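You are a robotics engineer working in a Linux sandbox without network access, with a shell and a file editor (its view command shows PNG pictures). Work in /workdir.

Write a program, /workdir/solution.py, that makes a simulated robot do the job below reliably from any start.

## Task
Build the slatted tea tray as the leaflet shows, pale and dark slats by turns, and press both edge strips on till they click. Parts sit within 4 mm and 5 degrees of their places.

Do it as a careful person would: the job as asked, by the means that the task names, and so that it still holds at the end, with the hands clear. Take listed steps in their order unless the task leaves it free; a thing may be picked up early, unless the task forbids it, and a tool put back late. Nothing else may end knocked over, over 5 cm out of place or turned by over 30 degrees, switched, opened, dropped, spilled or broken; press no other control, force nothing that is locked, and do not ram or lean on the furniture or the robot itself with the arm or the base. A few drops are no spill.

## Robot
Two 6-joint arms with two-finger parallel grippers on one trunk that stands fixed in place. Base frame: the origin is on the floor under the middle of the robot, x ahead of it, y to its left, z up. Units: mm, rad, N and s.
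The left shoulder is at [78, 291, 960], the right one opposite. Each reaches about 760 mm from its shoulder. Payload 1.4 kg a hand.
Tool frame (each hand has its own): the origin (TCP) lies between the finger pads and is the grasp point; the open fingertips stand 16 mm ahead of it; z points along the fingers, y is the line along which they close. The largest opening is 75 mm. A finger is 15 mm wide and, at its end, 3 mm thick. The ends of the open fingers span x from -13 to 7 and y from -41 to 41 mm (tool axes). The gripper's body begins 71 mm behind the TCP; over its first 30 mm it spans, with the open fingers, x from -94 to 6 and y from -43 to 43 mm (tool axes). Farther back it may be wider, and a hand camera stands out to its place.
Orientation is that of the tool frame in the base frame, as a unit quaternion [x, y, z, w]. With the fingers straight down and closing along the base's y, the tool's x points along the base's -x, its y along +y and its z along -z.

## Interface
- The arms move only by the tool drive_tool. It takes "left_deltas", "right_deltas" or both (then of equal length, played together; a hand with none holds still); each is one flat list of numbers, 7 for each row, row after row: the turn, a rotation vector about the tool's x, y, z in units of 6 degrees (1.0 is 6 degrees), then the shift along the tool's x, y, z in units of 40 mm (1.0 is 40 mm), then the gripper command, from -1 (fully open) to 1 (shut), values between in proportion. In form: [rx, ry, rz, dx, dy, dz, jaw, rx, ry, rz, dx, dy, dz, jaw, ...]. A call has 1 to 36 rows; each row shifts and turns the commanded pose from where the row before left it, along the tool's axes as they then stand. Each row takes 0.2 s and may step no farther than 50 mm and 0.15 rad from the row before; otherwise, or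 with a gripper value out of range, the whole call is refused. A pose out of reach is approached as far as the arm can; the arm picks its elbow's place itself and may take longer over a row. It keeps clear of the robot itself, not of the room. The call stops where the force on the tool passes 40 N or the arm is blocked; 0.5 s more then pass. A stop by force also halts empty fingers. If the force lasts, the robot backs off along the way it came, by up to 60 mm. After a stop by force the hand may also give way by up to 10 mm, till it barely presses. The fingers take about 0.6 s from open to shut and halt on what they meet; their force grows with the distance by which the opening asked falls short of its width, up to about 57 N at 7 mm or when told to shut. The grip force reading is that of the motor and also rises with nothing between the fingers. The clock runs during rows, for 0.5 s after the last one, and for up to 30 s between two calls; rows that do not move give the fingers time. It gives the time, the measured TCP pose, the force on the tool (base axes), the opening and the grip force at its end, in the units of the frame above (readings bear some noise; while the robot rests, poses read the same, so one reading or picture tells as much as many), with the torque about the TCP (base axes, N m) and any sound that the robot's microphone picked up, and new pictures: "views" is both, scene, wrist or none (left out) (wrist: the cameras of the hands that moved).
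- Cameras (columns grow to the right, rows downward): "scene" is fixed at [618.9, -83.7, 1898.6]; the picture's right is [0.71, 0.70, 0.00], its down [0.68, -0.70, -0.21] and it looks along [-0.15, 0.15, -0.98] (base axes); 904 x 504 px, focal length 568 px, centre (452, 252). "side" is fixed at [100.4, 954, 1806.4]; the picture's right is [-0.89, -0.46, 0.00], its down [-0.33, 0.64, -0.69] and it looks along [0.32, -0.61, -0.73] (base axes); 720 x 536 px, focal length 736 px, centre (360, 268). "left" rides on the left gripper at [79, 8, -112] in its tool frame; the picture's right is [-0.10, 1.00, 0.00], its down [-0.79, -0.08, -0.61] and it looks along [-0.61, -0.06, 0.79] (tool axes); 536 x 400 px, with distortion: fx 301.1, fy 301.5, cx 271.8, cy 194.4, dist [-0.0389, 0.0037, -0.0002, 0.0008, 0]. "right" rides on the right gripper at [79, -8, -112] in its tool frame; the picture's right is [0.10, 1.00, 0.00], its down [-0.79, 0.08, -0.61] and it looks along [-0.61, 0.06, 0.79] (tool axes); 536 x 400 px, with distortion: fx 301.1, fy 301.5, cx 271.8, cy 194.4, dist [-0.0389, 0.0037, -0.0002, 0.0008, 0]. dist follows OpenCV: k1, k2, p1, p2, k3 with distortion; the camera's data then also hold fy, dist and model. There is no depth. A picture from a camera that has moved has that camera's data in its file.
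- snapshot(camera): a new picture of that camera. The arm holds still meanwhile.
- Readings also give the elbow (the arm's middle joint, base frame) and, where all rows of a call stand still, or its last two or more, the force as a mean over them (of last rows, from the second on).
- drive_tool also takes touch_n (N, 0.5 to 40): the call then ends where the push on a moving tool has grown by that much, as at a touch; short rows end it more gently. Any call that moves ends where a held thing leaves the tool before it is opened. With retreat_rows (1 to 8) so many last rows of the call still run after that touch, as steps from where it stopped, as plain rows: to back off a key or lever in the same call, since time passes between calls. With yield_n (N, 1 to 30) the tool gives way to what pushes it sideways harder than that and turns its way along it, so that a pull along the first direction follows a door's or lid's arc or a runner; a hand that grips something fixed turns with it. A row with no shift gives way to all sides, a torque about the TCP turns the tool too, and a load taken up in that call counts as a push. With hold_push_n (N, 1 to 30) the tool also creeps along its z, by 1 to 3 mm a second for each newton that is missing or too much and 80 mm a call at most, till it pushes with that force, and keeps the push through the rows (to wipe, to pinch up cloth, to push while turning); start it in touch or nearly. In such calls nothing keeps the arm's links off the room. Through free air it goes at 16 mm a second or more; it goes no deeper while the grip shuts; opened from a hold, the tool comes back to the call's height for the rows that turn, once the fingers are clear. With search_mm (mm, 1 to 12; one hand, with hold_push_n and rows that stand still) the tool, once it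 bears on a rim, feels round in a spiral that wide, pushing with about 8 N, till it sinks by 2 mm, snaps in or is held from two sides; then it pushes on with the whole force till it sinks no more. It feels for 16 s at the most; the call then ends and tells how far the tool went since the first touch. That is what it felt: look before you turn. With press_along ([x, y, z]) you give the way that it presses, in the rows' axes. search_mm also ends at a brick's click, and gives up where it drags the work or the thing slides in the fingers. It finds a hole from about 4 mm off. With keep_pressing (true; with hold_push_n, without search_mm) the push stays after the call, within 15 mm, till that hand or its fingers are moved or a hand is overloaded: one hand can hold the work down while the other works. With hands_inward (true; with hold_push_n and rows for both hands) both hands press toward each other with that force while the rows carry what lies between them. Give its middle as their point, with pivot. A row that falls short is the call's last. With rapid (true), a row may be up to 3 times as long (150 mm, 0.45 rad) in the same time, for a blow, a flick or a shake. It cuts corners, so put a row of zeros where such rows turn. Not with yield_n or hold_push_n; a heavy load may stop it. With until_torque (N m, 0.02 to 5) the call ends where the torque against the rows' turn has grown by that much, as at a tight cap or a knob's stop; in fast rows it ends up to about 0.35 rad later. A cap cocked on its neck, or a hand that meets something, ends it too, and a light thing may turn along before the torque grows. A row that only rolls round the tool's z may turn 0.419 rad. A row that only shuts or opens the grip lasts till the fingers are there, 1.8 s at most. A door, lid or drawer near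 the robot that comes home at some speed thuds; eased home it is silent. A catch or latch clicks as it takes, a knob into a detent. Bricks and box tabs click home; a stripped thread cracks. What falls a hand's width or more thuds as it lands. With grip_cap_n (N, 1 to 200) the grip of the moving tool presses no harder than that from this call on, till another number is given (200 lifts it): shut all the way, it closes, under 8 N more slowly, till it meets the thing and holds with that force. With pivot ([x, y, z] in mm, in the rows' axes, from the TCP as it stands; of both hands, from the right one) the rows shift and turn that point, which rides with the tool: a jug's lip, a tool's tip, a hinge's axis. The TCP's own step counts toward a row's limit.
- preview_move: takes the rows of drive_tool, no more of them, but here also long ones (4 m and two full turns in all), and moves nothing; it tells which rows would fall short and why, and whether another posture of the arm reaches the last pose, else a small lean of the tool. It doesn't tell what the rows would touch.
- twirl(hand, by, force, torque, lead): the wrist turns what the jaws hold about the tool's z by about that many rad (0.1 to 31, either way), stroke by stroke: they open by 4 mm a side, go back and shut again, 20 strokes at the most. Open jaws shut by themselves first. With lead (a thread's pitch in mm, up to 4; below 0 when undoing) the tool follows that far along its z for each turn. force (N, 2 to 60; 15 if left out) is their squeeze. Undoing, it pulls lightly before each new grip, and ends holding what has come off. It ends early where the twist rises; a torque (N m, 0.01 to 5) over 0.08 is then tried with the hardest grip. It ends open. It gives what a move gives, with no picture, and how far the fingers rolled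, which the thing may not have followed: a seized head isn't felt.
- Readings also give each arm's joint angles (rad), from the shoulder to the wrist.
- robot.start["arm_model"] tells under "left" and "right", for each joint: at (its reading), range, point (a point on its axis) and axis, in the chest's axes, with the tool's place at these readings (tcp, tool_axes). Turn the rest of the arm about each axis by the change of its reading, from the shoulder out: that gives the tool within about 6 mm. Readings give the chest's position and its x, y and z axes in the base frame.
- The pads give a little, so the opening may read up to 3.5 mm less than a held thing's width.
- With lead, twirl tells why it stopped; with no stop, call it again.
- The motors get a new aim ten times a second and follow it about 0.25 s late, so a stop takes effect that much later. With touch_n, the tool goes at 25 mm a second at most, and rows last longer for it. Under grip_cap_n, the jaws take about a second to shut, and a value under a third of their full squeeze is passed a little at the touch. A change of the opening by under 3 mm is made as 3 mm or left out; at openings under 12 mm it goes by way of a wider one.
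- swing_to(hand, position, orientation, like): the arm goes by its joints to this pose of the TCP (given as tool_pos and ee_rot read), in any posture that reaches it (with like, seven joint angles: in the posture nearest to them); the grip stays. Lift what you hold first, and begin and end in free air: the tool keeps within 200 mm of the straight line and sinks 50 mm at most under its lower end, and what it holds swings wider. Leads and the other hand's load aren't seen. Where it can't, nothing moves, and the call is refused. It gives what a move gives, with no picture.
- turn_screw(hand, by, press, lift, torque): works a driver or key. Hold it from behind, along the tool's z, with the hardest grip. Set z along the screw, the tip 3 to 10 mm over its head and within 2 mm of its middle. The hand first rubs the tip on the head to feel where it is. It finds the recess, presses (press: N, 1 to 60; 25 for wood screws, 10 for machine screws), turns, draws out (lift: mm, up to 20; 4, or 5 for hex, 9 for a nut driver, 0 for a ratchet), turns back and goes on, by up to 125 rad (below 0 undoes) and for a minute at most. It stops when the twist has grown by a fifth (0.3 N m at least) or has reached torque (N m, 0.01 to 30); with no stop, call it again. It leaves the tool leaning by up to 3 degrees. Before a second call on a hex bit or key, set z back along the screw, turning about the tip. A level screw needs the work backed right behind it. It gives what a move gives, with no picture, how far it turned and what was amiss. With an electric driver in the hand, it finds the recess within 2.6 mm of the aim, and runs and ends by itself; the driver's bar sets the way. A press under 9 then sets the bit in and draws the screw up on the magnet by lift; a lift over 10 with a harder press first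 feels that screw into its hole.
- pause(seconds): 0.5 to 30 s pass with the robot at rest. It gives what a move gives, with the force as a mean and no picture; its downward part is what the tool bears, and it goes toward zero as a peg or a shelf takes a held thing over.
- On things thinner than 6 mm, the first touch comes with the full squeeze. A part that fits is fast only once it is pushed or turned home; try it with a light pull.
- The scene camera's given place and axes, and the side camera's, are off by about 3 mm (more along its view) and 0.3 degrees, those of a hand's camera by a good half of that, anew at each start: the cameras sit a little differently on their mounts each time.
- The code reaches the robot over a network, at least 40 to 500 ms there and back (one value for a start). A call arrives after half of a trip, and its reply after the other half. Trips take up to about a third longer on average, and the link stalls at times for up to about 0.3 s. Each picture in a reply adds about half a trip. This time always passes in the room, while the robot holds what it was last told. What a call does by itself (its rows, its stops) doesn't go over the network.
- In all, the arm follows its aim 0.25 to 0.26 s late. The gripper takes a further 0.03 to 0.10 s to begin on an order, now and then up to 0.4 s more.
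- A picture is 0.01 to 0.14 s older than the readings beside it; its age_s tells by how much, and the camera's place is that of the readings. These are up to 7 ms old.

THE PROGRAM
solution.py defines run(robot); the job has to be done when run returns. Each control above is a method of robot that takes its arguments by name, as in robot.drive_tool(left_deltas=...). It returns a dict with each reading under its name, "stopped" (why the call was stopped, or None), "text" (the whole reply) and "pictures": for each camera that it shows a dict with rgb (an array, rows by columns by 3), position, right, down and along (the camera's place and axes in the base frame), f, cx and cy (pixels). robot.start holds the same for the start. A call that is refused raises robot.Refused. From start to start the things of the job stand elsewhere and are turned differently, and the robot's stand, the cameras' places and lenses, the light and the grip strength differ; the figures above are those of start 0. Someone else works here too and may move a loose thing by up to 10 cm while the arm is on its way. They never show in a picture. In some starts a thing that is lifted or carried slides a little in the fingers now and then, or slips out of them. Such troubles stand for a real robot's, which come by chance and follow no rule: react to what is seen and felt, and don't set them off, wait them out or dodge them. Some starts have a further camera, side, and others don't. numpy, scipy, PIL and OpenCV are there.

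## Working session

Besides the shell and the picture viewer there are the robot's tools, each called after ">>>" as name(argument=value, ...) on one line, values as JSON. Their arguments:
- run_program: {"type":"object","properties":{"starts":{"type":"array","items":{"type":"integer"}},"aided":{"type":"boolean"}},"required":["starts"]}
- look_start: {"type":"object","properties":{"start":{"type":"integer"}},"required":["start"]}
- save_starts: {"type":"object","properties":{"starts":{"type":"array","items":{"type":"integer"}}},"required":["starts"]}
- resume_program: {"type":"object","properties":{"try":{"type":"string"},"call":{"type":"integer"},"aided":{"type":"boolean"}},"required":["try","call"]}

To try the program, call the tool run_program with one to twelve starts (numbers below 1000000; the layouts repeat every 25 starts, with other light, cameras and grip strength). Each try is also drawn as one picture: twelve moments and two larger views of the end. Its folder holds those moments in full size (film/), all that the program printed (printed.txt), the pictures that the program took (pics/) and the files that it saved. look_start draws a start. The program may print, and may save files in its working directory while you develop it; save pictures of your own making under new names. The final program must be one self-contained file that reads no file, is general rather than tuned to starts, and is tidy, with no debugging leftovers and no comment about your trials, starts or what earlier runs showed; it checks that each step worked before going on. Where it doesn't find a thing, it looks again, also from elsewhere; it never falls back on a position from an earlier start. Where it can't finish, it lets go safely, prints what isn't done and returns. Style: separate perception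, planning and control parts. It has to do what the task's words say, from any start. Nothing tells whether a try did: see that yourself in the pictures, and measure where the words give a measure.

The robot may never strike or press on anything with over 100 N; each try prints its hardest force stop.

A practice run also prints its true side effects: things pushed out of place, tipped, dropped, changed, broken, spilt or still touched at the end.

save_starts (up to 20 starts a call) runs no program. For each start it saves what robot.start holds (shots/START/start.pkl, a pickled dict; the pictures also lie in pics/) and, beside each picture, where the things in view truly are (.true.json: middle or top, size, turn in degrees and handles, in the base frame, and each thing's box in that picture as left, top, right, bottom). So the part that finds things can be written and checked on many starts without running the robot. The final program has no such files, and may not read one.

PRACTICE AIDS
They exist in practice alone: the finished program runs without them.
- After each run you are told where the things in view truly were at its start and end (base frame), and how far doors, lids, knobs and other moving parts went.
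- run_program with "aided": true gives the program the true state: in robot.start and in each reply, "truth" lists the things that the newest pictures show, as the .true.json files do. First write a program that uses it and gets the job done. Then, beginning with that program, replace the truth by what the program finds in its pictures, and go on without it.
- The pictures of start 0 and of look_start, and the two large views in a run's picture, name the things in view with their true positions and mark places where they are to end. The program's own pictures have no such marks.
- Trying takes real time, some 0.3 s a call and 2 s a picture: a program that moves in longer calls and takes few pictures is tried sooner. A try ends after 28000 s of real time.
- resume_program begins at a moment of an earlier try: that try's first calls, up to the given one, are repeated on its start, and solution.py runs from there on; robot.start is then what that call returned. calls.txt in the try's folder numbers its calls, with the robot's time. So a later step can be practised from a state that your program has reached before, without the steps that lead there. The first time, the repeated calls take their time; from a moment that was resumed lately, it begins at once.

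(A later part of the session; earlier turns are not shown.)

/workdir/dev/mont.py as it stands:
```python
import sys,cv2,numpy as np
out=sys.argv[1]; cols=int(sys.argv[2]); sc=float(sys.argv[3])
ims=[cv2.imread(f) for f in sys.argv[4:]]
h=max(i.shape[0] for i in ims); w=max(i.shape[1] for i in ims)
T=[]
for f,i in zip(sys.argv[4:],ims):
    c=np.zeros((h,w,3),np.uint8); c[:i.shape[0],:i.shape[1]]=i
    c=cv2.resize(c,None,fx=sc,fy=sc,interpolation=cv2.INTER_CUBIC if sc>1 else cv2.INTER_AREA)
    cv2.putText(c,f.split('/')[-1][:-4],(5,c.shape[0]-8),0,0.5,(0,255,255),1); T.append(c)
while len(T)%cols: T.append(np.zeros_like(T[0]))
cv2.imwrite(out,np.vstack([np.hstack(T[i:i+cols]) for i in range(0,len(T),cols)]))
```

```bash
cd /workdir && python3 dev/summ.py 014 | cut -c1-220; cat dev/summ.py dev/show.sh; cat dev/x_press.py
```

```text
== 014_start2
L1 survey | 11s c2 in0 w0 lk 
L5 look_round | 54s c8 in0 w0 lk1-6 
L20 strip(333 127|-89) left off0 p10 ->(316 84|-90) plNone | 25s c10 in0 w0 lk7-10 
L35 strip(430 57|85) left off0 p10 ->(313 84 752|-90) plNone | 24s c14 in0 w0 lk11-14 
L54 pull_frame (447 62|90) | 20s c9 in0 w0 lk15-16 
L66 pan(451 453|-2) left off0 p10 ->(464 62 752|-89) pl0 | 160s c58 in4 w12 lk17-27  !the drip pan does not go in
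L153 recover | 27s c12 in0 w0 lk28-29 
L171 pan(447 444|-14) left off0 p10 ->(464 62 752|-89) pl0 | 150s c57 in4 w9 lk30-42  !the drip pan does not go in
L256 recover | 27s c11 in0 w0 lk43-44 
L273 pan(452 441|-15) left off0 p10 ->(464 61 752|-89) pl0 | 183s c73 in4 w11 lk45-60  !the drip pan does not go in
L379 recover | 27s c11 in0 w0 lk61-62 
L396 pan(451 441|-15) left off0 p10 ->(466 57 752|-87) pl0 | 124s c47 in3 w6 lk63-74  seat[0.9 0.4 -2.5 0.9 -0.9 -0.2]
L465 bearer(481 325|1) left off0 p10 ->(427 55 775|-87) pl1 | 63s c28 in1 w2 lk75-83  seat[-0.6 -0.4 0.8 -0.7 -0.9 1.4]
L506 bearer(518 282|-1) left off0 p15 ->(506 59 775|-87) pl0 | 68s c29 in1 w3 lk84-92  seat[-0.4 0.2 -0.6 -0.4 -0.2 0.9]
L549 pale slat(408 -191|-88) right off0 p10 ->(472 -53 788|2) pl0 | 73s c32 in2 w3 lk93-100  seat[-0.1 -0.3 2.6 -0.1 -0.5 1.4]
L595 pale slat(348 -183 739|-77) right off0 p15 ->(468 19 788|2) pl1 | 100s c42 in3 w6 lk101-109  seat[0.3 0.7 0.5 0.3 1. 0.8]
L656 pale slat(459 -259|83) right off13 p25 ->(465 93 788|2) pl2 | 133s c53 in4 w9 lk110-118  seat[1.1 0.1 0.1 1.1 -0.6 0.3]
L732 hook pale slat(508 -183|-91) | 39s c9 in0 w0 lk119-120 
L749 hook pale slat(466 -191|-81) | 37s c8 in0 w0 lk121-122 
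L765 hook pale slat(425 -202|-80) | 36s c7 in0 w0 lk123-124 
L780 pale slat(384 -209|-80) left off13 p30 ->(461 169 788|3) pl3 | 47s c16 in1 w0 lk125-130  seat[0.1 0.6 1.4 0.1 0.2 0.9]
L804 dark slat(553 -180 739|-92) right off0 p10 ->(470 -15 788|2) pl0 | 75s c27 in2 w4 lk131-137  seat[0.1 0.9 -0. 0.1 -0.2 0.2]
L845 dark slat(603 -175|83) right off13 p30 ->(466 57 788|2) pl1 | 39s c17 in1 w0 lk138-143  seat[1.1 0.5 -0.1 1.1 0.5 -0.4]
L870 hook dark slat(763 -194 739|58) | 45s c9 in0 w0 lk144-145 
L887 hook dark slat(692 -178|57) | 32s c9 in0 w0 lk146-147 
L904 dark slat(647 -158|29) right off20 p30 ->(463 131 788|2) pl2 | 121s c47 in3 w7 lk148-157  seat[0.5 -0.1 -0.3 0.5 -0.3 -0.4]
L972 strip(313 81 751|-90) left off0 p10 ->(390 54 801|-87) pl1 | 187s c75 in4 w12 lk158-168  !the edge strip does not go in
L1076 recover | 18s c13 in0 w0 lk169-170  FAILED169 FAILED170 !the edge strip is not where it was
L1094 recover | 74s c14 in0 w0 lk171-176 
L1125 strip(495 378|-74) left off0 p10 ->(390 55 801|-87) pl1 | 14s c2 in0 w0 lk177-177  !the edge strip is not where it was
== 014_start3
L1 survey | 10s c2 in0 w0 lk 
L5 look_round | 57s c8 in0 w0 lk1-6 
L20 strip(335 123|-89) left off0 p10 ->(316 106|-90) plNone | 31s c14 in0 w0 lk7-10 
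L39 strip(436 114|85) left off0 p10 ->(317 106 752|-90) plNone | 23s c10 in0 w0 lk11-14 
L54 pull_frame (456 95|-90) | 21s c9 in0 w0 lk15-16 
L66 pan(475 456|4) left off0 p10 ->(463 91 752|-89) pl0 | 121s c45 in2 w6 lk17-27  !the drip pan has shifted in the fingers
L132 recover | 33s c12 in0 w0 lk28-29 
L150 pull_frame (454 100|-90) | 28s c10 in0 w0 lk30-31 
L163 pan(485 459|-14) left off0 p10 ->(462 106 752|-89) pl0 | 93s c39 in2 w2 lk32-42  seat[1.2 1.2 -2.1 1.2 0.9 -0.]
L218 bearer(516 300|1) left off0 p10 ->(422 107 775|-89) pl0 | 68s c33 in1 w1 lk43-51  seat[-0.3 0.8 0.5 -0.3 0.9 0.7]
L263 bearer(530 342|0) left off0 p10 ->(501 107 775|-89) pl1 | 57s c24 in1 w1 lk52-59  seat[-1.3 0.3 -2. -1.4 0. 1.7]
L298 pale slat(345 -128|-87) right off0 p10 ->(463 -3 788|0) pl3 | 20s c5 in0 w0 lk60-61  !right arm: out of reach
L307 recover | 0s c0 in0 w0 lk  !left arm: out of reach
L309 recover | 33s c15 in0 w0 lk62-63 
L330 pale slat(513 -284|14) right off0 p10 ->(464 -2 788|0) pl3 | 81s c31 in2 w3 lk64-70  seat[-0. -0.1 1. -0. -0.4 1.5]
L374 pale slat(394 -202|-86) right off0 p20 ->(462 70 788|0) pl2 | 42s c15 in1 w0 lk71-76  seat[0. -0.1 -0.2 0. 0.2 0.5]
L397 pale slat(457 -175|87) right off0 p15 ->(382 -86|0) plNone | 35s c12 in0 w0 lk77-80 
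L414 pale slat(382 -85|-0) left off0 p15 ->(462 145 788|0) pl1 | 59s c22 in1 w0 lk81-86  seat[-0.2 0.7 0.4 -0.2 0.1 0.6]
L444 pale slat(509 -173|-90) right off0 p15 ->(382 -86|0) plNone | 33s c13 in0 w0 lk87-90 
L462 pale slat(384 -86|-0) left off0 p15 ->(461 219 788|0) pl0 | 54s c20 in1 w0 lk91-96  seat[-0.9 0.4 1. -0.9 -0.5 1.5]
L490 dark slat(552 -169|-91) right off0 p15 ->(463 34 788|0) pl2 | 60s c21 in1 w2 lk97-102  seat[-1.1 0.4 -0.2 -1.1 -0.2 0.3]
L521 dark slat(603 -159 739|-88) right off-17 p47 ->(382 -86|0) plNone | 23s c8 in0 w0 lk103-104  !right arm: stopped in row 1 (right hand): the force o
L533 recover | 18s c6 in0 w0 lk 
L542 hook dark slat(604 -158 739|91) | 38s c8 in0 w0 lk105-106 
L558 dark slat(512 -175|107) right off0 p30 ->(462 108 788|0) pl1 | 58s c20 in1 w0 lk107-112  seat[-1.5 0.2 -0.1 -1.5 0.4 -0.1]
L586 hook dark slat(735 -151 739|70) | 38s c9 in0 w0 lk113-114 
L603 dark slat(664 -147|68) right off17 p47 ->(382 -86|0) plNone | 40s c17 in0 w0 lk115-118 
L625 dark slat(377 -84|0) left off0 p15 ->(463 182 788|0) pl0 | 62s c22 in1 w0 lk119-124  seat[0.4 0.7 0.1 0.4 0.5 0.1]
L655 strip(318 105 751|-90) left off0 p10 ->(387 107 800|-89) pl0 | 172s c71 in4 w10 lk125-138  seat[-0. -1.2 1. -0. -0.1 1.4]
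L755 press_strip strip(386 107 801|-89) | 55s c28 in0 w0 lk139-142  seat[0. -0.4 1.3 0. -0.7 1.1] seat[0.1 -0.2 1.6 0.1 -0.4 1.] seat[0.2 -0.1 2.2 0.2 -0. 1.1] seat[0.6 -0.5 2.7 0.5 0.4 0.6]
L788 strip(318 107 739|-90) left off0 p15 ->(538 108 800|-89) pl1 | 48s c22 in1 w0 lk143-148  seat[0.2 -0.9 1.1 0.2 0.8 1.7]
L818 press_strip strip(539 107 802|-89) | 67s c33 in0 w0 lk149-152  seat[0.3 0. 1.1 0.3 0.9 1.6] seat[0.2 1.4 -0.1 0.2 1.5 0.5] seat[0.7 1.8 0.4 0.7 1.7 0.6] seat[0.6 2.3 0.1 0.6 1.6 -0.]
== 014_start8
L1 survey | 12s c2 in0 w0 lk 
L5 look_round | 58s c8 in0 w0 lk1-6 
L20 strip(363 44|-90) left off0 p10 ->(316 32|-90) plNone | 35s c15 in0 w0 lk7-10 
L40 strip(414 44|89) right off0 p10 ->(315 31 752|90) plNone | 40s c12 in0 w0 lk11-14 
L57 pull_frame (448 32|90) | 36s c10 in0 w0 lk15-16 
L70 pan(553 408|-1) left off0 p10 ->(455 30 752|-88) pl0 | 51s c20 in1 w0 lk17-22  seat[2. -0.2 -2.1 2. -0.5 0.2]
L98 bearer(488 232|-2) left off0 p10 ->(415 31 775|-88) pl1 | 128s c55 in2 w4 lk23-36  seat[0.1 0.2 0.5 0.1 -0. 1.1]
L174 bearer(468 299|-6) left off0 p15 ->(495 32 775|-88) pl0 | 86s c36 in1 w3 lk37-45  seat[0. -0. -0.3 0. -0.1 0.8]
L224 pale slat(338 -197|-91) right off0 p10 ->(457 -78 788|1) pl0 | 168s c54 in4 w12 lk46-54  !the pale slat does not go in
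L305 recover | 93s c22 in0 w0 lk55-62 
L347 pale slat(511 -355|-0) right off0 p10 ->(457 -79 788|1) pl0 | 123s c47 in3 w6 lk63-72  seat[-0.8 0.3 3.1 -0.8 0.4 2.]
L414 pale slat(406 -198|84) right off0 p10 ->(456 -5 788|1) pl1 | 44s c17 in1 w0 lk73-78  seat[0.3 0.4 0.3 0.3 0.4 0.6]
L439 pale slat(458 -243 739|-91) right off0 p20 ->(454 68 788|1) pl2 | 46s c16 in1 w0 lk79-84  seat[-0.1 -0. -0.1 -0.1 -0.5 0.4]
L463 pale slat(505 -223|-90) right off20 p30 ->(453 142 788|1) pl3 | 47s c17 in1 w0 lk85-90  seat[1.3 0.2 -0.5 1.3 -0.5 0.4]
L488 dark slat(567 -246|-89) right off0 p10 ->(456 -42 788|1) pl0 | 47s c21 in1 w0 lk91-96  seat[-1.1 0.3 0.8 -1.1 0.3 0.3]
L517 hook dark slat(615 -241 739|-87) | 110s c17 in0 w0 lk97-104  seat[-0.6 0.6 0.6 -0.6 0.4 0.3] seat[-0.6 0.9 0.2 -0.6 0.6 -0.] seat[-0.6 0.5 0.2 -0.6 0.6 -0.2] seat[-0.3 0.1 -0.1 -0.3 0.3 -0.5] seat[-0.5 0. -0.2 -0.5 
L556 dark slat(522 -247|-89) right off0 p15 ->(455 31 788|1) pl1 | 56s c22 in1 w1 lk105-110  seat[-0.6 0.3 0.1 -0.6 0.2 -0.]
L587 dark slat(717 -258|12) right off17 p38 ->(328 -158|90) plNone | 39s c19 in0 w0 lk111-114 
L611 dark slat(322 -152|84) left off0 p15 ->(453 105 788|1) pl2 | 40s c11 in0 w0 lk115-117  !the dark slat has shifted in the fingers
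L627 recover | 95s c21 in0 w0 lk118-125 
L668 dark slat(472 234|0) left off0 p10 ->(453 105 788|1) pl2 | 44s c16 in1 w0 lk126-131  seat[-0.5 -0.3 0.7 -0.5 0.3 -0.1]
L692 recover | 82s c14 in0 w0 lk132-137  seat[-0.3 0.2 0.7 -0.3 0.3 -0.3] seat[0. 0.5 0.4 0. 0.4 -0.3] seat[0.1 0.1 0.1 0.1 0.2 -0.4] seat[0.1 -0.1 -0.2 0.1 -0. -0.8]
L723 recover | 65s c12 in0 w0 lk138-143  seat[0. 0.1 -0.2 0. -0. -0.9] seat[0.1 0.1 -0.2 0.1 -0.1 -0.8] seat[0.2 0.2 -0.1 0.2 -0.1 -0.8] seat[0.1 -0. -0.4 0.1 -0.2 -1.]
L752 recover | 64s c12 in0 w0 lk144-149  seat[0.1 0.1 -0.4 0.1 -0.1 -1.1] seat[0.2 -0. -0.2 0.2 -0.2 -1.] seat[0.2 0.2 -0.1 0.2 -0.1 -0.9] seat[0.1 0. -0.3 0.1 -0.2 -1.]
import sys,glob,re
for run in sys.argv[1:]:
  for d in sorted(glob.glob('/workdir/runs/%s*'%run)):
    print('==',d.split('/')[-1]); cur=None
    def flush():
        if cur: print('L%d %s | %ds c%d in%d w%d lk%s%s %s'%(cur['l'],cur['h'],cur['t1']-cur['t'],cur['c'],cur['i'],cur['w'],cur['k0'],'-%d'%cur['k'] if cur['k'] else '',cur['x']))
    n=0
    for l in open(d+'/trace.txt'):
        if not l.strip(): continue
        n+=1; m=re.match(r' *([\d.]+) #(\d+) ( *)(.*)',l)
        if not m: continue
        t,body=float(m[1]),re.sub(r' +',' ',m[4]).replace('[ ','[').replace(' ]',']')
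        if len(m[3])<=1 and re.match('carry_out|pull_frame|hook|press_strip|recover|survey|look_round',body):
            flush(); body=re.sub(r'\.\d\b','',body).replace('carry_out ','').replace(' 740|','|'); body=re.sub(r' open\d+| c\d.*|edge |drip ','',body)
            cur=dict(h=body,t=t,t1=t,c=0,i=0,w=0,k=0,k0='',x='',l=n); continue
        if not cur: continue
        cur['t1']=t
        if body.startswith('.'):
            cur['c']+=1
            if 'click' in body: cur['x']+=' CLICK'
            if 'thud' in body: cur['x']+=' THUD'
        elif body.startswith('_work_in'): cur['i']+=1
        elif body.startswith('_wiggle'): cur['w']+=1
        elif body.startswith('LOOK'):
            cur['k']=int(body.split()[1]); cur['k0']=cur['k0'] or cur['k']
            if 'FAILED' in body: cur['x']+=' FAILED%d'%cur['k']
            s=re.search(r'seat\[[^\]]*\]',body)
            if s: cur['x']+=' '+s[0]
        elif body.startswith('MISHAP'): cur['x']+=' !'+body[7:60]
    flush()
#!/bin/bash
# show.sh run [from [to]]
d=$(ls -d /workdir/runs/$1* | head -1)
grep -v '^ *$' $d/trace.txt | sed -n "${2:-1},${3:-9999}p" | sed -E 's/ +/ /g; s/\[ /[/g; s/ \]/]/g; s/^ *([0-9.]+) (#[0-9]+) \. //; s/^ *[0-9.]+ #[0-9]+ //; s/([0-9])\.([] ])/\1\2/g; s/\.0([] ])/\1/g;  s/\] \[/][/g; s/ e \[/e[/; s/ F \[/F[/' | cut -c1-${W:-210}
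def go(job):
    w,wk=job.world,job.worker
    near,far=sorted(w.those(SEATED,STRIP),key=lambda p:p.pose[0,3])
    def truth():
        r=wk.robot.snapshot(camera='scene'); print([(t['centre'],t['tilt'],t['foot_top_z']) for t in r['truth'] if 'strip' in t['name']])
    truth()
    for part,x,mode in ((near,0,'step'),(far,0,'hold'),(near,120,'hold'),(near,-120,'hold')):
        spot=np.array([x,0,12.]); push=plan_press(w,transform(part.pose,spot)); arm=wk.arms[push.hand]; h=push.hand
        arm.set_opening(0); wk.approach(h,push.tool); wk.look(h)
        tool=fingertips_at(transform(part.pose,spot),push.tool[:3,:3])
        arm.slide(shifted(tool,8*UP)); arm.settle(shifted(tool,8*UP),2,1.5*DEG); arm.slide(shifted(tool,-4*UP))
        try:
            if mode=='step':
                for d in range(14,64,6): arm.slide(shifted(tool,-d*UP),pace=4)
            else:
                for f in (12,20,30,30):
                    r=wk.robot.drive_tool(**{h.name+'_deltas':[0,0,0,0,0,0,1]*15},hold_push_n=f,views='none')
                    _p(f,r[h.name+'_tool_pos'],r[h.name+'_wrist_force'],[l for l in r['text'].split('\n') if not l.startswith(('left','right','chest','t:'))],[k for k in r if not k.startswith(('left','right','chest'))])
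        except Mishap as e: _p(e)
        truth()
        r=wk.robot.drive_tool(**{h.name+'_deltas':[0,0,0,0,0,-0.5,1]*(4 if mode=='step' else 2)},views='none'); h.note(h.reading_in(r)); arm.command=h.reading; arm.trim*=0
        arm.rise(); truth()
```

```bash
cd /workdir && ls runs/014_start3 runs/016_start3 runs/015_start2 | grep -v look0 | grep -v look1 | head -50; cat runs/016_start3/printed.txt | head -60; nproc; free -g
```

```text
runs/014_start3:
calls.txt
film
film.png
looks.pkl
pics
printed.txt
solution.py
trace.txt

runs/015_start2:
calls.txt
film
film.png
fric.pkl
pics
printed.txt
solution.py

runs/016_start3:
calls.txt
film
film.png
looks.pkl
pics
printed.txt
solution.py
trace.txt
[([536.0, 100.0, 808.0], 0, [802.0, 814.0]), ([385.0, 98.0, 808.0], 0, [802.0, 814.0])]
[([536.0, 100.0, 808.0], 0, [802.0, 814.0]), ([384.0, 98.0, 807.0], 0, [801.0, 813.0])]
[([536.0, 100.0, 808.0], 0, [802.0, 814.0]), ([384.0, 98.0, 807.0], 0, [801.0, 813.0])]
[([536.0, 100.0, 807.0], 0, [801.0, 813.0]), ([384.0, 98.0, 807.0], 0, [801.0, 813.0])]
[([536.0, 100.0, 807.0], 0, [801.0, 813.0]), ([384.0, 98.0, 807.0], 0, [801.0, 813.0])]
[([522.0, 90.0, 807.0], 0, [801.0, 813.0]), ([371.0, 103.0, 807.0], 0, [801.0, 813.0])]
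[([522.0, 90.0, 807.0], 0, [801.0, 813.0]), ([371.0, 103.0, 807.0], 0, [801.0, 813.0])]
[([521.0, 101.0, 807.0], 0, [801.0, 813.0]), ([370.0, 118.0, 807.0], 0, [801.0, 813.0])]
[([521.0, 101.0, 807.0], 0, [801.0, 813.0]), ([370.0, 118.0, 807.0], 0, [801.0, 813.0])]
2
               total        used        free      shared  buff/cache   available
Mem:               3           0           3           0           0           3
Swap:              0           0           0
```

```bash
cd /workdir && W=240 dev/show.sh 016_start3 1 70; ls runs/014_start3/film; grep -n "" runs/014_start3/calls.txt | head -5
```

```text
l [383.6 110.1 842.4]e[-2.3 1.5 -0.8][0.1 0.3 0.2]F[-1.7 1.1 0] o0 stops so far: 1, the hardest at 40 N
LOOK 1 ok l[-0.6 0 0][-0.2 -0.1 0] fr98 be66 be53 pa48 pa55
l [384.8 107.1 840.1]e[-0.5 -0.3 1.7][0 -0.2 0.3]F[-3.6 3.5 0.8] o0 stops so far: 1, the hardest at 40 N
l [384.6 107.1 829.8]e[-0.3 -0.2 3.6][-0 -0.2 0.3]F[-2.9 1.5 2.5] o0 stops so far: 1, the hardest at 40 N
l [384.6 107.2 828.7]e[-0.3 -0.1 12.5][-0 -0.2 0.3]F[1.4 -0.2 8.6] o0 stops so far: 1, the hardest at 40 N
l [384.4 107 828.1]e[-0.5 -0.4 18][-0.2 -0.3 0.2]F[0.4 -0.2 11.2] o0 stops so far: 1, the hardest at 40 N
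l [384.5 107.2 827.9]e[-0.4 -0.1 23.6][-0 -0.3 0.2]F[1 -1.1 14.1] o0 stops so far: 1, the hardest at 40 N
l [384.6 107.1 827.4]e[-0.3 -0.1 29.2][-0 -0.3 0.2]F[2.1 -0.7 16.7] o0 stops so far: 1, the hardest at 40 N
l [384.8 106.9 827.2]e[-0.1 -0.4 35][-0.1 -0.4 0.2]F[-0.1 -0.3 17.9] o0 stops so far: 1, the hardest at 40 N
l [384.3 107.2 825.4]e[-0.5 0 39.2][-0.1 -0.4 0.2]F[-2.1 0.7 21.6] o0 heard: snap stops so far: 1, the hardest at 40 N
l [384.3 107.3 825]e[-0.4 0.2 44.9][-0.1 -0.4 0.2]F[-1.7 1.7 24.8] o0 stops so far: 1, the hardest at 40 N
l [384.2 107.2 824.3]e[-0.6 -0 50.3][-0.2 -0.5 0.2]F[-2 2.3 27.2] o0 stops so far: 1, the hardest at 40 N
l [384.3 107.2 823.7]e[-0.4 0.2 55.7][-0.2 -0.6 0.2]F[-2.8 2 29.9] o0 stops so far: 1, the hardest at 40 N
l [374.3 114.3 847.1]e[0 1.5 -0.6][0 0.1 0.1]F[2.7 -3.2 1.4] o0 stops so far: 1, the hardest at 40 N
l [533.7 111 841.5]e[-4.3 2.9 -2.1][0.2 0.2 -0]F[-5.6 2 -1.1] o0 stops so far: 1, the hardest at 40 N
LOOK 2 ok l[0 0.4 0.2][-0 0.1 0.1] fr90 ed74 be58 pa45 pa34
l [533.8 111.6 835.7]e[-4 3.5 -1.4][0.3 0.4 -0.2]F[3.7 -1.2 2] o0 stops so far: 1, the hardest at 40 N
l [537.2 109.8 835.6]e[-3.4 4.6 -1.9][0.2 0.6 0.2]F[9.1 -3.9 0.4] o0 stops so far: 1, the hardest at 40 N
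l [537.9 109.5 830]e[-3 3.9 4.3][0.2 0.5 0.1]F[8.5 -4.4 5] o0 stops so far: 1, the hardest at 40 N
12 [537.4, 94.7, 832.5][-4.2, 0.8, 13.4]['stops so far: 1, the hardest at 40 N']['stopped', 'text', 't', 'stops so far', 'truth', 'pictures']
20 [538.4, 93.5, 830][-9.4, 4.0, 20.4]['stops so far: 1, the hardest at 40 N']['stopped', 'text', 't', 'stops so far', 'truth', 'pictures']
30 [540.7, 92.3, 826.3][-11.6, 6.1, 28.3]['heard: snap', 'stops so far: 1, the hardest at 40 N']['stopped', 'text', 't', 'heard', 'stops so far', 'truth', 'pictures']
30 [541.3, 91.4, 826.1][-10.9, 6.0, 30.3]['stops so far: 1, the hardest at 40 N']['stopped', 'text', 't', 'stops so far', 'truth', 'pictures']
l [540.8 108.1 824.9]e[-0.8 0 -17.8][0 0 0]F[-8.9 4.1 13.9] o0 stops so far: 1, the hardest at 40 N
l [447 -0.1 813.4]e[61.3 13 -28.5][1.6 -11.8 3.3]F[3 7.2 9.3] o0 stops so far: 1, the hardest at 40 N
LOOK 3 FAILED l[0.2 -0.5 2.9][-0.2 -0.3 0] fr24 ed2 ed0 be6* be6* pa12 pa0 da0 da6*
l [391.7 -23.8 816.3]e[4.9 -11.7 -21][-3 0.3 -1.6]F[7.7 1 0.6] o0 stops so far: 1, the hardest at 40 N
l [380.3 -20.1 821.1]e[-2.8 -17.1 -34.7][-3.6 3 -2.2]F[2.8 3.6 -3.3] o0 stops so far: 1, the hardest at 40 N
l [356.5 -8 835.2]e[-32.2 -11.2 -35.8][-1.7 10.1 -3.2]F[4 -1.9 -0.3] o0 stops so far: 1, the hardest at 40 N
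l [370.9 -16.4 837.2]e[-41.4 -15.7 -35.4][-1.9 11.3 -3.6]F[7.6 -7.9 -0.5] o0 stops so far: 1, the hardest at 40 N
l [381.6 -14.9 837.4]e[-41.2 -15.3 -36][-1.9 11.2 -3.1]F[-1 0.6 -0.6] o0 stops so far: 1, the hardest at 40 N
l [382.8 -16.2 829.4]e[-40.1 -16.7 -32][-2.5 10.6 -3.2]F[4 -5.9 0.2] o0 stops so far: 1, the hardest at 40 N
12 [377.9, -39.1, 819][-4.2, 4.6, 12.6]['stops so far: 1, the hardest at 40 N']['stopped', 'text', 't', 'stops so far', 'truth', 'pictures']
20 [378.5, -40.2, 816.3][-5.1, 6.4, 21.6]['stops so far: 1, the hardest at 40 N']['stopped', 'text', 't', 'stops so far', 'truth', 'pictures']
30 [379.1, -41.2, 813.7][-6.3, 5.8, 28.6]['stops so far: 1, the hardest at 40 N']['stopped', 'text', 't', 'stops so far', 'truth', 'pictures']
30 [379.0, -41.3, 813.2][-7.6, 8.2, 30.4]['stops so far: 1, the hardest at 40 N']['stopped', 'text', 't', 'stops so far', 'truth', 'pictures']
l [386 -18.2 814.3]e[0 0.1 -28.2][-0 -0 -0]F[-2.5 4.4 7.6] o0 stops so far: 1, the hardest at 40 N
l [410.4 151.5 812.6]e[27 -74.5 -25.8][-16 -5.8 -3.5]F[1.5 -13.4 5.6] o0 stops so far: 1, the hardest at 40 N
LOOK 4 FAILED l[0 -0.7 -1.6][0.7 -0.6 0.4] fr1 ed0* ed1 be2 be0 pa0 pa0 pa3 pa3 da0 da0 da0
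l [361.7 281.5 835.7]e[-22.1 56.6 -6][14.8 5.3 3.8]F[0.1 0.1 -0.3] o0 stops so far: 1, the hardest at 40 N
l [374.2 256.1 826.9]e[-26.5 72.8 -14.9][17.9 6.5 4.1]F[1.4 1.8 3.6] o0 stops so far: 1, the hardest at 40 N
l [378.3 236.6 827.2]e[-29.3 76.4 -22.5][18.8 7.2 4.2]F[-3.2 3.2 4.7] o0 stops so far: 1, the hardest at 40 N
l [388.3 216.6 828.4]e[-23.3 64.1 -29.3][16.3 6.3 3.5]F[-2.5 2.4 -0.2] o0 stops so far: 1, the hardest at 40 N
l [387.6 216.7 835.6]e[-19.6 56.5 -29.5][14.8 5.8 3.5]F[2.3 -1.1 -0.9] o0 stops so far: 1, the hardest at 40 N
l [389 216.5 830.5]e[-18.3 57.1 -22.9][14.6 5.1 3.6]F[-0.7 -0.7 1.3] o0 stops so far: 1, the hardest at 40 N
12 [386.3, 202.0, 830.5][-5.6, 1.5, 13.9]['stops so far: 1, the hardest at 40 N']['stopped', 'text', 't', 'stops so far', 'truth', 'pictures']
20 [387.1, 201.2, 829][-7.1, 1.4, 22.5]['stops so far: 1, the hardest at 40 N']['stopped', 'text', 't', 'stops so far', 'truth', 'pictures']
30 [386.4, 200.6, 825.1][-7.5, 3.4, 30.4]['stops so far: 1, the hardest at 40 N']['stopped', 'text', 't', 'stops so far', 'truth', 'pictures']
30 [386.3, 201.1, 824][-8.7, 3.0, 31]['stops so far: 1, the hardest at 40 N']['stopped', 'text', 't', 'stops so far', 'truth', 'pictures']
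l [389.6 215.8 828.3]e[0.4 0.5 -14.5][-0 -0.1 0]F[1.5 -0.8 -1.2] o0 stops so far: 1, the hardest at 40 N
00_0s.png
01_54s.png
02_106s.png
03_164s.png
04_269s.png
05_395s.png
06_601s.png
07_793s.png
08_981s.png
09_1105s.png
10_1345s.png
11_1591s.png
1:1 6.5 s drive_tool
2:2 10.2 s drive_tool
3:3 10.4 s snapshot
4:4 22.6 s drive_tool
5:5 22.8 s snapshot
```

View /workdir/runs/014_start3/film.png

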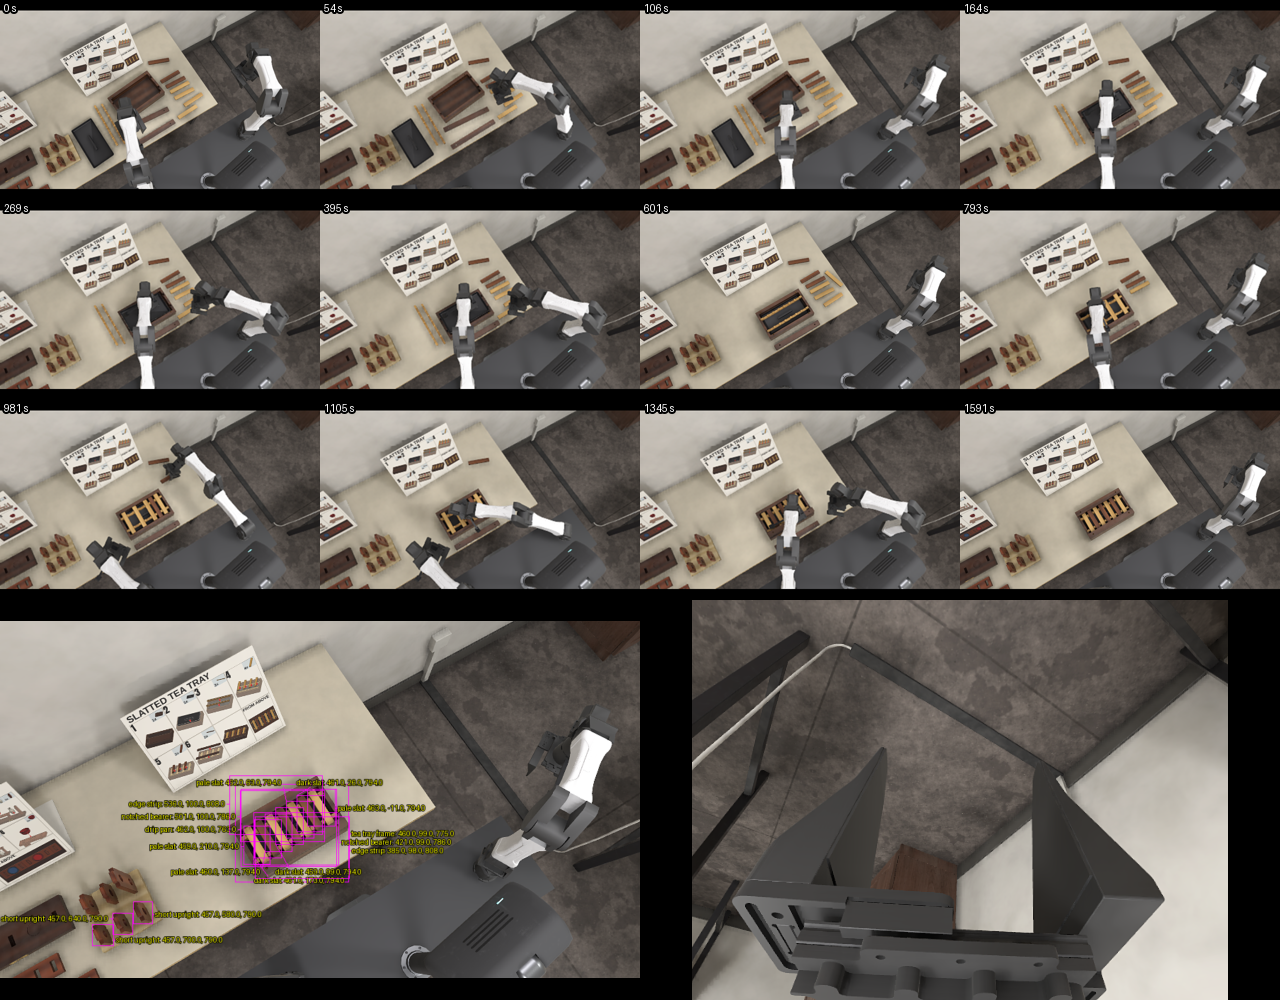

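```bash
cd /workdir && grep -l "left the tool\|slipped" runs/*/trace.txt runs/*/printed.txt; for f in runs/*/trace.txt runs/*/printed.txt; do grep -H -B4 "left the tool" $f | sed -E 's/ +/ /g' | cut -c1-260 | tail -12; done | head -60
```

```text
runs/013_start8/trace.txt
runs/013_start8/printed.txt
runs/013_start8/trace.txt- 87.8 #30 . l [362. 46.4 780. ] e [-0.7 1. -2.4] [ 0.3 0.3 -0.2] F [-0.1 1.2 -1.2] o48.0 
runs/013_start8/trace.txt- 89.5 #31 . l [364.5 45. 765.8] e [ 2. -0.4 3.4] [-0.3 -0.1 -0.1] F [1.8 0. 1.2] o48.0 
runs/013_start8/trace.txt- 90.5 #32 . l [363.5 45.9 762. ] e [ 1.6 -0.3 3.4] [-0.5 -0.3 -0.2] F [ 0.5 -0.1 2.7] o48.0 
runs/013_start8/trace.txt- 92.1 #33 . l [363.8 46.5 761.9] e [1.9 0.3 3.3] [-0.2 -0.4 -0.2] F [-0.6 1.5 0.7] o29.0 
runs/013_start8/trace.txt: 94.1 #34 MISHAP the left arm stopped: stopped in row 7 (left hand): the held thing left the tool; the commanded pose is now the measured one
--
runs/013_start8/trace.txt- self._check(self.robot.drive_tool(**{self.hand.name + "_deltas": deltas}, views="none"))
runs/013_start8/trace.txt- ~~~~~~~~~~~^^^^^^^^^^^^^^^^^^^^^^^^^^^^^^^^^^^^^^^^^^^^^^^^^^^^^^^^^^^^^^^^^^^^^^^^^^^^^
runs/013_start8/trace.txt- File "solution.py", line 1459, in _check
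runs/013_start8/trace.txt- raise Mishap(f"the {hand.name} arm stopped: {reply['stopped'] or 'out of reach'}")
runs/013_start8/trace.txt:<run_path>.Mishap: the left arm stopped: stopped in row 7 (left hand): the held thing left the tool; the commanded pose is now the measured one
runs/013_start8/printed.txt:EXC Mishap('the left arm stopped: stopped in row 7 (left hand): the held thing left the tool; the commanded pose is now the measured one')
```

```bash
cd /workdir && for r in 014_start2 014_start3 014_start8; do echo == $r; W=400 dev/show.sh $r | grep -n "grip\[" | python3 -c "
import sys,re
for l in sys.stdin:
    m=re.search(r'grip\[([^\]]*)\] ?\[([^\]]*)\]',l); a=[float(x) for x in m[1].split()]; b=[float(x) for x in m[2].split()]
    if max(map(abs,a))>2.2 or max(map(abs,b))>1.8: print(l.split(' ')[0:2],a,b,l.strip().split(']')[-1])
"; done
```

```text
== 014_start2
['29:LOOK', '9'] [0.0, 2.4, 0.4] [-0.5, -0.0, 0.1]  fr93 ed100*
['81:LOOK', '20'] [1.9, -1.6, 2.4] [-0.4, 0.1, 0.0]  fr90 dr96*
['85:LOOK', '21'] [2.2, -1.6, 2.8] [-0.3, 0.1, 0.0]  fr90 dr96*
['182:LOOK', '32'] [-0.4, 4.0, -0.1] [0.4, 0.0, 0.1]  fr90 dr94*
['196:LOOK', '35'] [4.8, 0.3, 0.4] [-0.3, 0.1, -0.1]  fr88 dr96*
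['201:LOOK', '36'] [3.3, -1.3, 2.4] [-0.5, -0.1, -0.0]  fr90 dr96*
['283:LOOK', '47'] [-0.4, 3.3, 0.3] [0.3, -0.1, 0.1]  fr90 dr95*
['352:LOOK', '56'] [0.0, 1.5, -4.5] [1.4, -2.7, 1.4]  fr93* dr97* be67
['357:LOOK', '57'] [6.5, 0.7, 0.2] [-1.2, 0.1, 0.5]  fr88 dr78*
['365:LOOK', '60'] [2.5, -1.1, 1.8] [-0.0, -0.3, -0.2]  fr90 dr90*
['407:LOOK', '65'] [-0.2, 2.3, -2.6] [0.4, -0.5, 0.0]  fr90 dr82*
['421:LOOK', '68'] [4.9, 0.7, -0.4] [-0.1, 0.5, 0.3]  fr81 dr93*
['429:LOOK', '70'] [2.9, -1.7, 2.8] [-0.2, -0.1, -0.2]  fr91 dr93*
['460:LOOK', '73'] [0.3, 1.1, -3.0] [1.1, 1.9, 0.7]  fr93 dr68*
['474:LOOK', '77'] [-0.8, 3.3, 0.6] [-0.8, 0.5, -0.1]  fr94 be73*
['628:LOOK', '105'] [0.4, 0.0, -0.0] [-0.1, -3.3, 0.1]  fr89 be74 pa83
== 014_start3
['76:LOOK', '19'] [0.1, -0.3, -5.5] [0.4, -0.5, -0.3]  fr76* dr93*
['83:LOOK', '21'] [2.3, -1.2, 2.2] [-0.2, -0.2, -0.2]  fr87 dr92*
['174:LOOK', '34'] [-2.4, 3.7, 0.1] [0.6, -0.0, -0.2]  fr92* dr96*
['194:LOOK', '38'] [4.3, 0.2, 0.6] [-0.0, 0.1, 0.0]  fr88 dr95*
['199:LOOK', '39'] [3.0, -1.2, 2.1] [-0.3, 0.1, 0.0]  fr90 dr96*
['344:LOOK', '66'] [-3.6, -0.2, 3.3] [0.3, 1.0, -0.0]  fr88* dr69 be70 pa84*
['429:LOOK', '83'] [-2.5, 0.5, 2.4] [-0.2, 0.7, -0.0]  fr90 be74 be59 pa64 pa91*
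['476:LOOK', '93'] [-4.0, 0.3, 2.8] [0.1, 1.0, -0.3]  fr90 dr70 be67 be49 pa60 pa65 pa72 pa94*
['572:LOOK', '109'] [-0.9, -0.2, 2.3] [1.4, -0.2, -0.3]  fr90 be66 be52 pa71 da98* da79*
['616:LOOK', '117'] [6.1, 0.0, -0.5] [-0.1, -0.5, 0.0]  fr75* pa73 da68*
== 014_start8
['34:LOOK', '9'] [0.0, -2.4, -0.2] [0.4, 0.3, 0.1]  fr91 ed97*
['143:LOOK', '30'] [-0.0, 0.0, 0.4] [0.1, -2.2, 0.1]  fr86 be79
['312:LOOK', '55'] [0.9, -0.1, -0.8] [-0.0, -2.3, -0.2]  pa94
['361:LOOK', '65'] [-3.7, -0.1, -2.4] [0.7, 1.2, -0.2]  fr85 dr56 be71 be68 pa89*
['425:LOOK', '75'] [-3.4, -0.1, 2.1] [-0.5, 1.2, -0.1]  fr84 be68 be66 pa82* pa94*
['448:LOOK', '81'] [-2.6, -0.2, 2.1] [0.0, 0.5, -0.1]  fr87 be74 be73 pa83*
['625:LOOK', '117'] [-0.2, 2.5, 1.1] [-1.1, 1.3, -0.2]  fr94 dr0 be58 be54 pa73 pa72 pa51 pa67 da35*
```

```bash
cd /workdir && cat dev/replay.py dev/zoom.py dev/ed.py; python3 dev/mont.py /tmp/m.jpg 1 0.8 runs/014_start2/look019.jpg runs/014_start2/look021.jpg
```

```text
# replay.py run [look numbers...]: re-fits recorded looks with the present code; overlays in /tmp/rp/
import sys,glob,pickle,os
os.environ['OFFLINE']='1'
src=''.join(open(f).read() for f in sorted(glob.glob('/workdir/src/[a-z]_*.py')))+open('/workdir/dev/state.py').read()+open('/workdir/dev/trace.py').read()
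exec(compile(src,'sol','exec'))
class Rec:
    def __init__(s,run):
        s.dir=glob.glob('/workdir/runs/%s*'%run)[0]
        s.start,s.looks,s.end=pickle.load(open(s.dir+'/looks.pkl','rb')); s.pics=None
        s.worker=Worker(type('R',(),{'start':s.start})); s.w=s.worker.world
    def load(s,n):
        if s.pics is None:
            s.pics={}
            for f in glob.glob(s.dir+'/pics/*.png'):
                s.pics[int(cv2.imread(f).sum())]=f
        d,pics,lw=s.looks[n-1]; w=s.w; load_world(w,d)
        return {h:dict(pics[h.name],rgb=cv2.imread(s.pics[pics[h.name]['rgb']])[...,::-1].copy()) for h in w.hands if h.name in pics},None if lw is None else w.parts[lw]
if __name__=='__main__':
    r=Rec(sys.argv[1]); os.makedirs('/tmp/rp',exist_ok=True); os.chdir('/tmp/rp')
    for n in map(int,sys.argv[2:]) if sys.argv[2:] else range(1,len(r.looks)+1):
        _T['n']=n-1; r.w.look(*r.load(n))
# zoom.py run look hand x0 y0 x1 y1 scale [prior]
import os; os.environ['OFFLINE']='1'
import sys
exec(open('/workdir/dev/replay.py').read().split("if __name__")[0])
r=Rec(sys.argv[1]); w=r.w; ims=[]
keep={}
def acc(self,views,outlines): keep.update(v=views,o=outlines); return True
World._accept=acc
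for spec in sys.argv[2:]:
    n,hn,x0,y0,x1,y1,S=spec.split(','); x0,y0,x1,y1,S=int(x0),int(y0),int(x1),int(y1),float(S)
    pics,lw=r.load(int(n)); w.look(pics,lw); h=w.hands['lr'.index(hn)]; v=keep['v'][h]
    raw=cv2.resize(pics[h]['rgb'][...,::-1],None,fx=S,fy=S,interpolation=cv2.INTER_CUBIC); ov=overlay({h:v},keep['o'],S)
    c=(slice(int(y0*S),int(y1*S)),slice(int(x0*S),int(x1*S))); g=lambda im:(255*(im/255.)**0.55).astype(np.uint8)
    ims.append(np.hstack([g(raw[c]),g(ov[c])]))
W=max(i.shape[1] for i in ims)
cv2.imwrite('/tmp/m.jpg',np.vstack([cv2.copyMakeBorder(i,0,0,0,W-i.shape[1],0) for i in ims]))
def sub(f,a,b,n=1):
    f='/workdir/'+f
    s=open(f).read(); assert s.count(a)>=1,(f,a); open(f,'w').write(s.replace(a,b) if n==0 else s.replace(a,b,n))
def between(f,a,b,new):
    "replace from start of a up to (not including) b"
    f='/workdir/'+f
    s=open(f).read(); i=s.index(a); j=len(s) if b is None else s.index(b,i+1); open(f,'w').write(s[:i]+new+s[j:])
```

View /tmp/m.jpg

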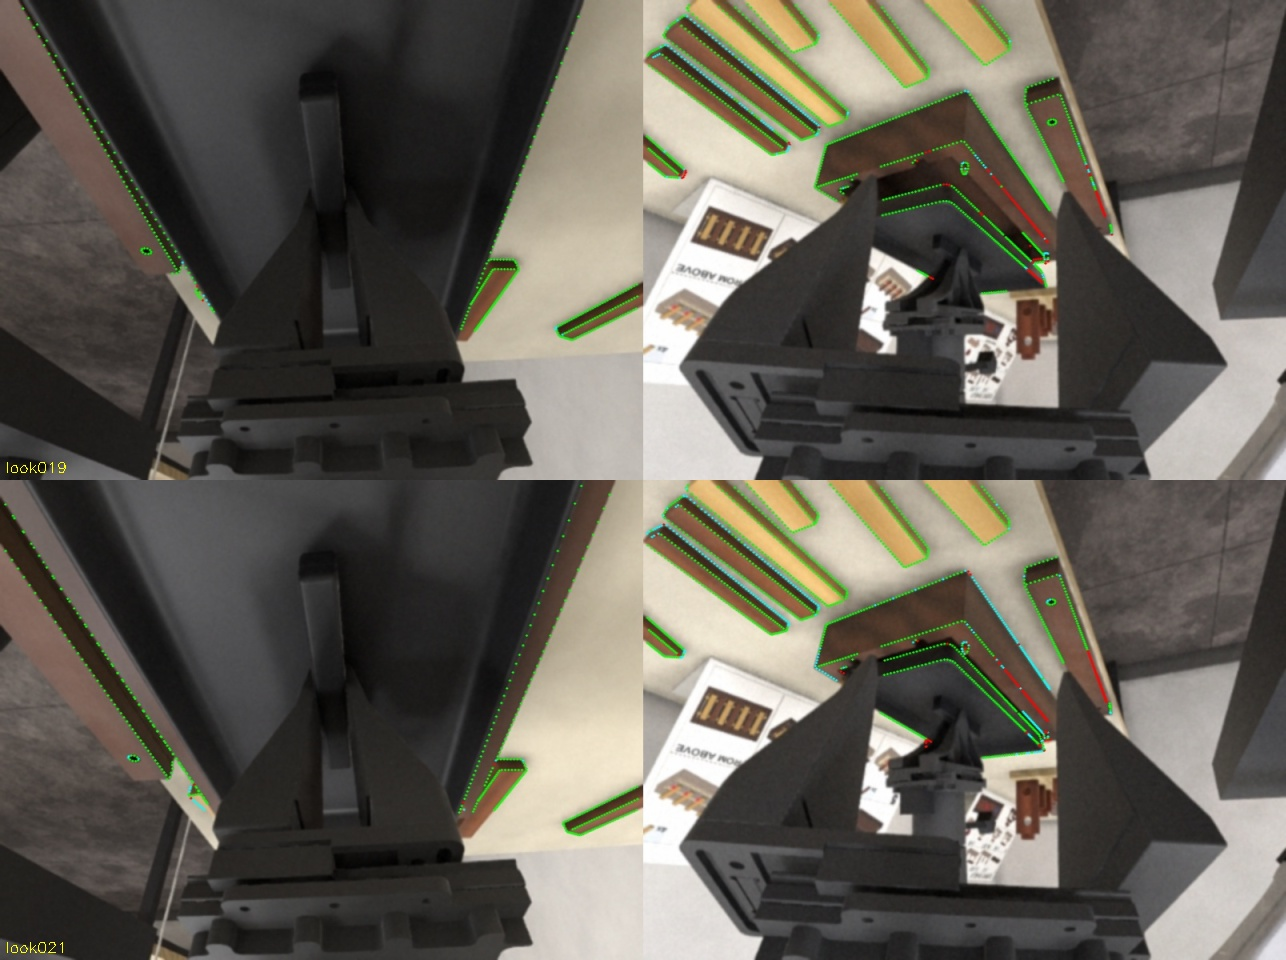

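```bash
cd /workdir && dev/show.sh 014_start3 298 312; echo; dev/show.sh 014_start3 521 533; echo; dev/show.sh 014_start3 120 131; echo;  dev/show.sh 014_start8 611 626; ls runs/014_start3/pics | wc -l; grep -c snapshot runs/014_start3/calls.txt; grep -c LOOK runs/014_start3/trace.txt; grep LOOK runs/014_start3/trace.txt | grep -c " l\[.* r\[\| r\[.* l\["
```

```text
carry_out pale slat(345.8 -128.3 740.0|-87.8) right off0 p10 open42 ->(463.4 -3 788.5|0.6) pl3 c0.0/0.0
r [345.1 -131.3 843.1]e[-1.5 -0.9 0.3][0.2 0.1 -0.5]F[-6 -2.9 -0.3] o42 
LOOK 60 ok r[-0.4 -1 0.3][0.3 0.1 0.2] fr79 dr62 ed21 be66
r [347.5 -129.7 782.2]e[1.7 1 3.5][0.2 -0.2 -0.3]F[-0.8 1 0.5] o42 
LOOK 61 ok r[-0.8 -1.3 0.3][0.2 -0 -0] fr79 ed21 be53
r [345.6 -130.6 778.9]e[1.3 0.7 2.7][0.3 -0.4 -0.4]F[0.7 -0.5 0.2] o42 
r [345.6 -130 759.8]e[1.2 1.4 3.7][0.3 -0.6 -0.3]F[0.8 -0.2 1.2] o42 
r [345.5 -130.1 759.3]e[1.2 1 3.1][0.2 -0.2 -0]F[0.5 0 1.5] o22.8 
MISHAP right arm: out of reach
recover
MISHAP left arm: out of reach
recover
l [504.6 111.3 839.5]e[0 0 0][0 0 0]F[0.2 1.6 -0.9] o19.8 
l [504.4 111.6 840]e[-0.2 0.3 -2.9][0 0 0]F[-3 3.3 -1.9] o19.8 
r [439.7 -29.3 847.6]e[0.2 0.2 0.1][0 0 0]F[-5.4 -4.4 0.5] o22.8 [-22.5 -44.5 41.6 -27.3 -8.4 37.7]

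carry_out dark slat(603.1 -159.6 739.9|-88.4) right off-17 p47 open42 ->(382 -86 740.0|0.0) plNone c2.0/0.0
r [587.9 -155.4 839.7]e[-1.3 -0.8 -4][-0.4 0.7 -0.6]F[-10.2 -0.1 -2.1] o42 
LOOK 103 ok r[-0.4 1.5 1.1][-0.1 0.2 -0] fr58
r [603.1 -153 774.7]e[-0.4 -2.2 -3.7][-0.3 0.3 -0.2]F[-7.2 -0.1 -0.1] o42 
LOOK 104 ok r[0 3.7 -0.2][-0.1 0 0.1] fr30 da99*
r [598.4 -152.3 775.4]e[-3.1 -2.8 -5.1][-0.5 1 -0.5]F[-11.6 -0.4 0.7] o42 
r [591.3 -151.8 769.8]e[-11.3 -3.6 -13.1][-0.3 3.5 -0.2]F[-22.3 -1 0.6] o42 
r [585.9 -152.7 754.9]e[-25.7 -4.7 -34.8][-0.4 7.5 -0.1]F[-16 -2.6 -1.6] o42 
r [629.8 -149 814.8]e[6.9 -2.1 9.5][0.4 -1.4 -0.2]F[0 0.6 0] o42 
r [629.4 -149.4 793.2]e[6.2 -3 7.4][0.4 -1.3 -0.2]F[-7.7 -0.4 1.3] o42 
r [609.7 -151.1 766]e[5.7 -3.1 7.1][0.3 -1.3 -0]F[-8.8 -0.9 1.3] o42 
MISHAP right arm: stopped in row 1 (right hand): the force on the tool passed its limit at 40 N (the readings are from after the stop); the commanded pose is now the measured one
recover

_wiggle left 6.0
l [460.7 101.7 808.9]e[-5.6 2.8 -0.6][0.9 0.9 -0.7]F[-3.9 2.2 -0.5] o11.4 [-0.5 -2.4 33.3 -0.5 -3.9 33.9]
l [461.3 101.9 802.5]e[-6.4 2.8 26.2][1.1 1.2 -0.7]F[-0.4 -0.3 11.8] o11.4 [-0.7 -2.3 27.3 -0.7 -2.9 27]
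l [460.9 102.3 804.5]e[-0.5 0.2 2.2][0 -0.2 -0.1]F[0.4 -1.3 0.7] o11.4 [-1.2 -2.6 29.4 -1.2 -3.3 29]
l [459.7 102.6 840.1]e[-3.7 1.3 -7.9][0.4 1.4 -0.3]F[0.7 -0.3 -2.3] o11.4 [-1.6 -3.8 65.9 -1.6 -5.3 63.7]
l [461.8 102.2 836.8]e[-4.9 1.2 -2][0.8 1.8 -0.4]F[-1.4 1.3 -0.4] o11.4 [-1.2 -1.9 62.4 -1.2 -2.4 60.3]
l [461.2 102.8 829.9]e[-6.9 2.1 -2.2][0.8 1.8 -0.4]F[2.7 -0.4 -0.9] o11.4 [-1.7 -2.5 55 -1.7 -2.6 54]
l [461.4 102.9 828.4]e[-8.2 3.8 -2.3][1 2 -0.5]F[-10.9 5.1 -1.8] o11.4 [-1.9 -2.2 53.6 -1.9 -2.6 52.4]
l [461.8 102.2 827.4]e[-9.7 3.7 -3.2][1.1 2.2 -0.5]F[-1.8 0.6 -0.3] o11.4 [-1 -2 52.3 -1 -2 51.7]
l [461.6 102.1 826.9]e[-11.4 3.7 -3.7][1.3 2.5 -0.6]F[-11.9 4.7 -1.4] o11.4 [-1.1 -2.1 52.2 -1.1 -2.3 50.9]
LOOK 27 ok l[-0.9 -0.4 -0.3][0.1 -0 0.1] r[-0.4 0.3 0.1][0 0.1 -0.1] grip[1.5 -0.7 -1.5][0.7 0.9 -0.7] off[0.9 -2.5 53 0.9 -2.4 51.4] fr88 dr32*
MISHAP the drip pan has shifted in the fingers

carry_out dark slat(322.2 -152.6 740.0|84.4) left off0 p15 open42 ->(453.8 105.9 788.2|1.3) pl2 c0.0/0.0
r [177.1 -520.3 990.7]e[-1.5 0.4 0.9][-0 0.1 0.2]F[-1 2.9 -1.3] o33.7 
l [325 -148.4 846.3]e[2.4 1.4 2.9][-0.4 0.1 0.1]F[-2.6 6 -0.1] o41.6 
LOOK 115 ok l[0.2 -1.1 -0.3][-0.1 0.3 0] fr96 da66*
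l [325.7 -151.4 783.1]e[2.2 -0.7 3.8][-0.2 -0.2 0.3]F[1.2 -1.2 0.9] o41.6 
LOOK 116 ok l[-0 0.2 -0][-0.1 0.1 0.2] fr82
l [322.3 -147.7 773.8]e[0.8 1.2 -1.9][0.3 0.2 -0.1]F[3.1 -3.6 -0.2] o41.6 
l [322.5 -148.1 774.7]e[0.1 2.8 -5.3][0.6 0.4 -0.1]F[-1.2 1.4 -0.5] o41.6 
l [323.5 -150.4 780.2]e[0.2 2.1 -3.5][0.3 0.3 -0.1]F[1.6 -2 -0.9] o41.6 
l [325.2 -154.3 768]e[1.9 -1.6 3.8][-0.3 -0 -0.2]F[-1.8 4.2 0.6] o41.6 
l [322.8 -150.8 759.8]e[1.1 -1.3 2.7][-0.3 0.1 -0.2]F[-2.5 3.9 1.7] o41.6 
l [323.5 -150.4 760.2]e[2.2 -0.7 3.1][-0.2 -0 -0.1]F[-1.6 2.7 -0.2] o23.2 
l [447.4 106.1 843.8]e[-2.4 0.9 -2][0.2 0.5 -0.4]F[4.3 -4.1 -0.5] o23.2 [-3.3 0.2 35.8 -3.3 -1.1 35]
r [301.2 -216.4 931.4]e[-0.9 -1.5 1.2][-0.3 0.2 -0.4]F[1.5 -0.7 1.4] o75 
LOOK 117 ok l[-0.5 0.9 0.7][0.1 -0 -0.1] r[-0 0.1 -1.4][0 0.2 0] grip[-0.2 2.5 1.1][-1.1 1.3 -0.2] off[-2.3 1.2 35.5 -2.3 -0.4 34.5] fr94 dr0 be58 be54 pa73 pa72 pa51 pa67 da35*
MISHAP the dark slat has shifted in the fingers
632
312
152
76
```

```bash
cd /workdir && python3 dev/mont.py /tmp/m.jpg 1 0.7 runs/014_start8/look117.jpg runs/014_start3/look027.jpg runs/014_start2/look168.jpg
```

```text
(no output)
```

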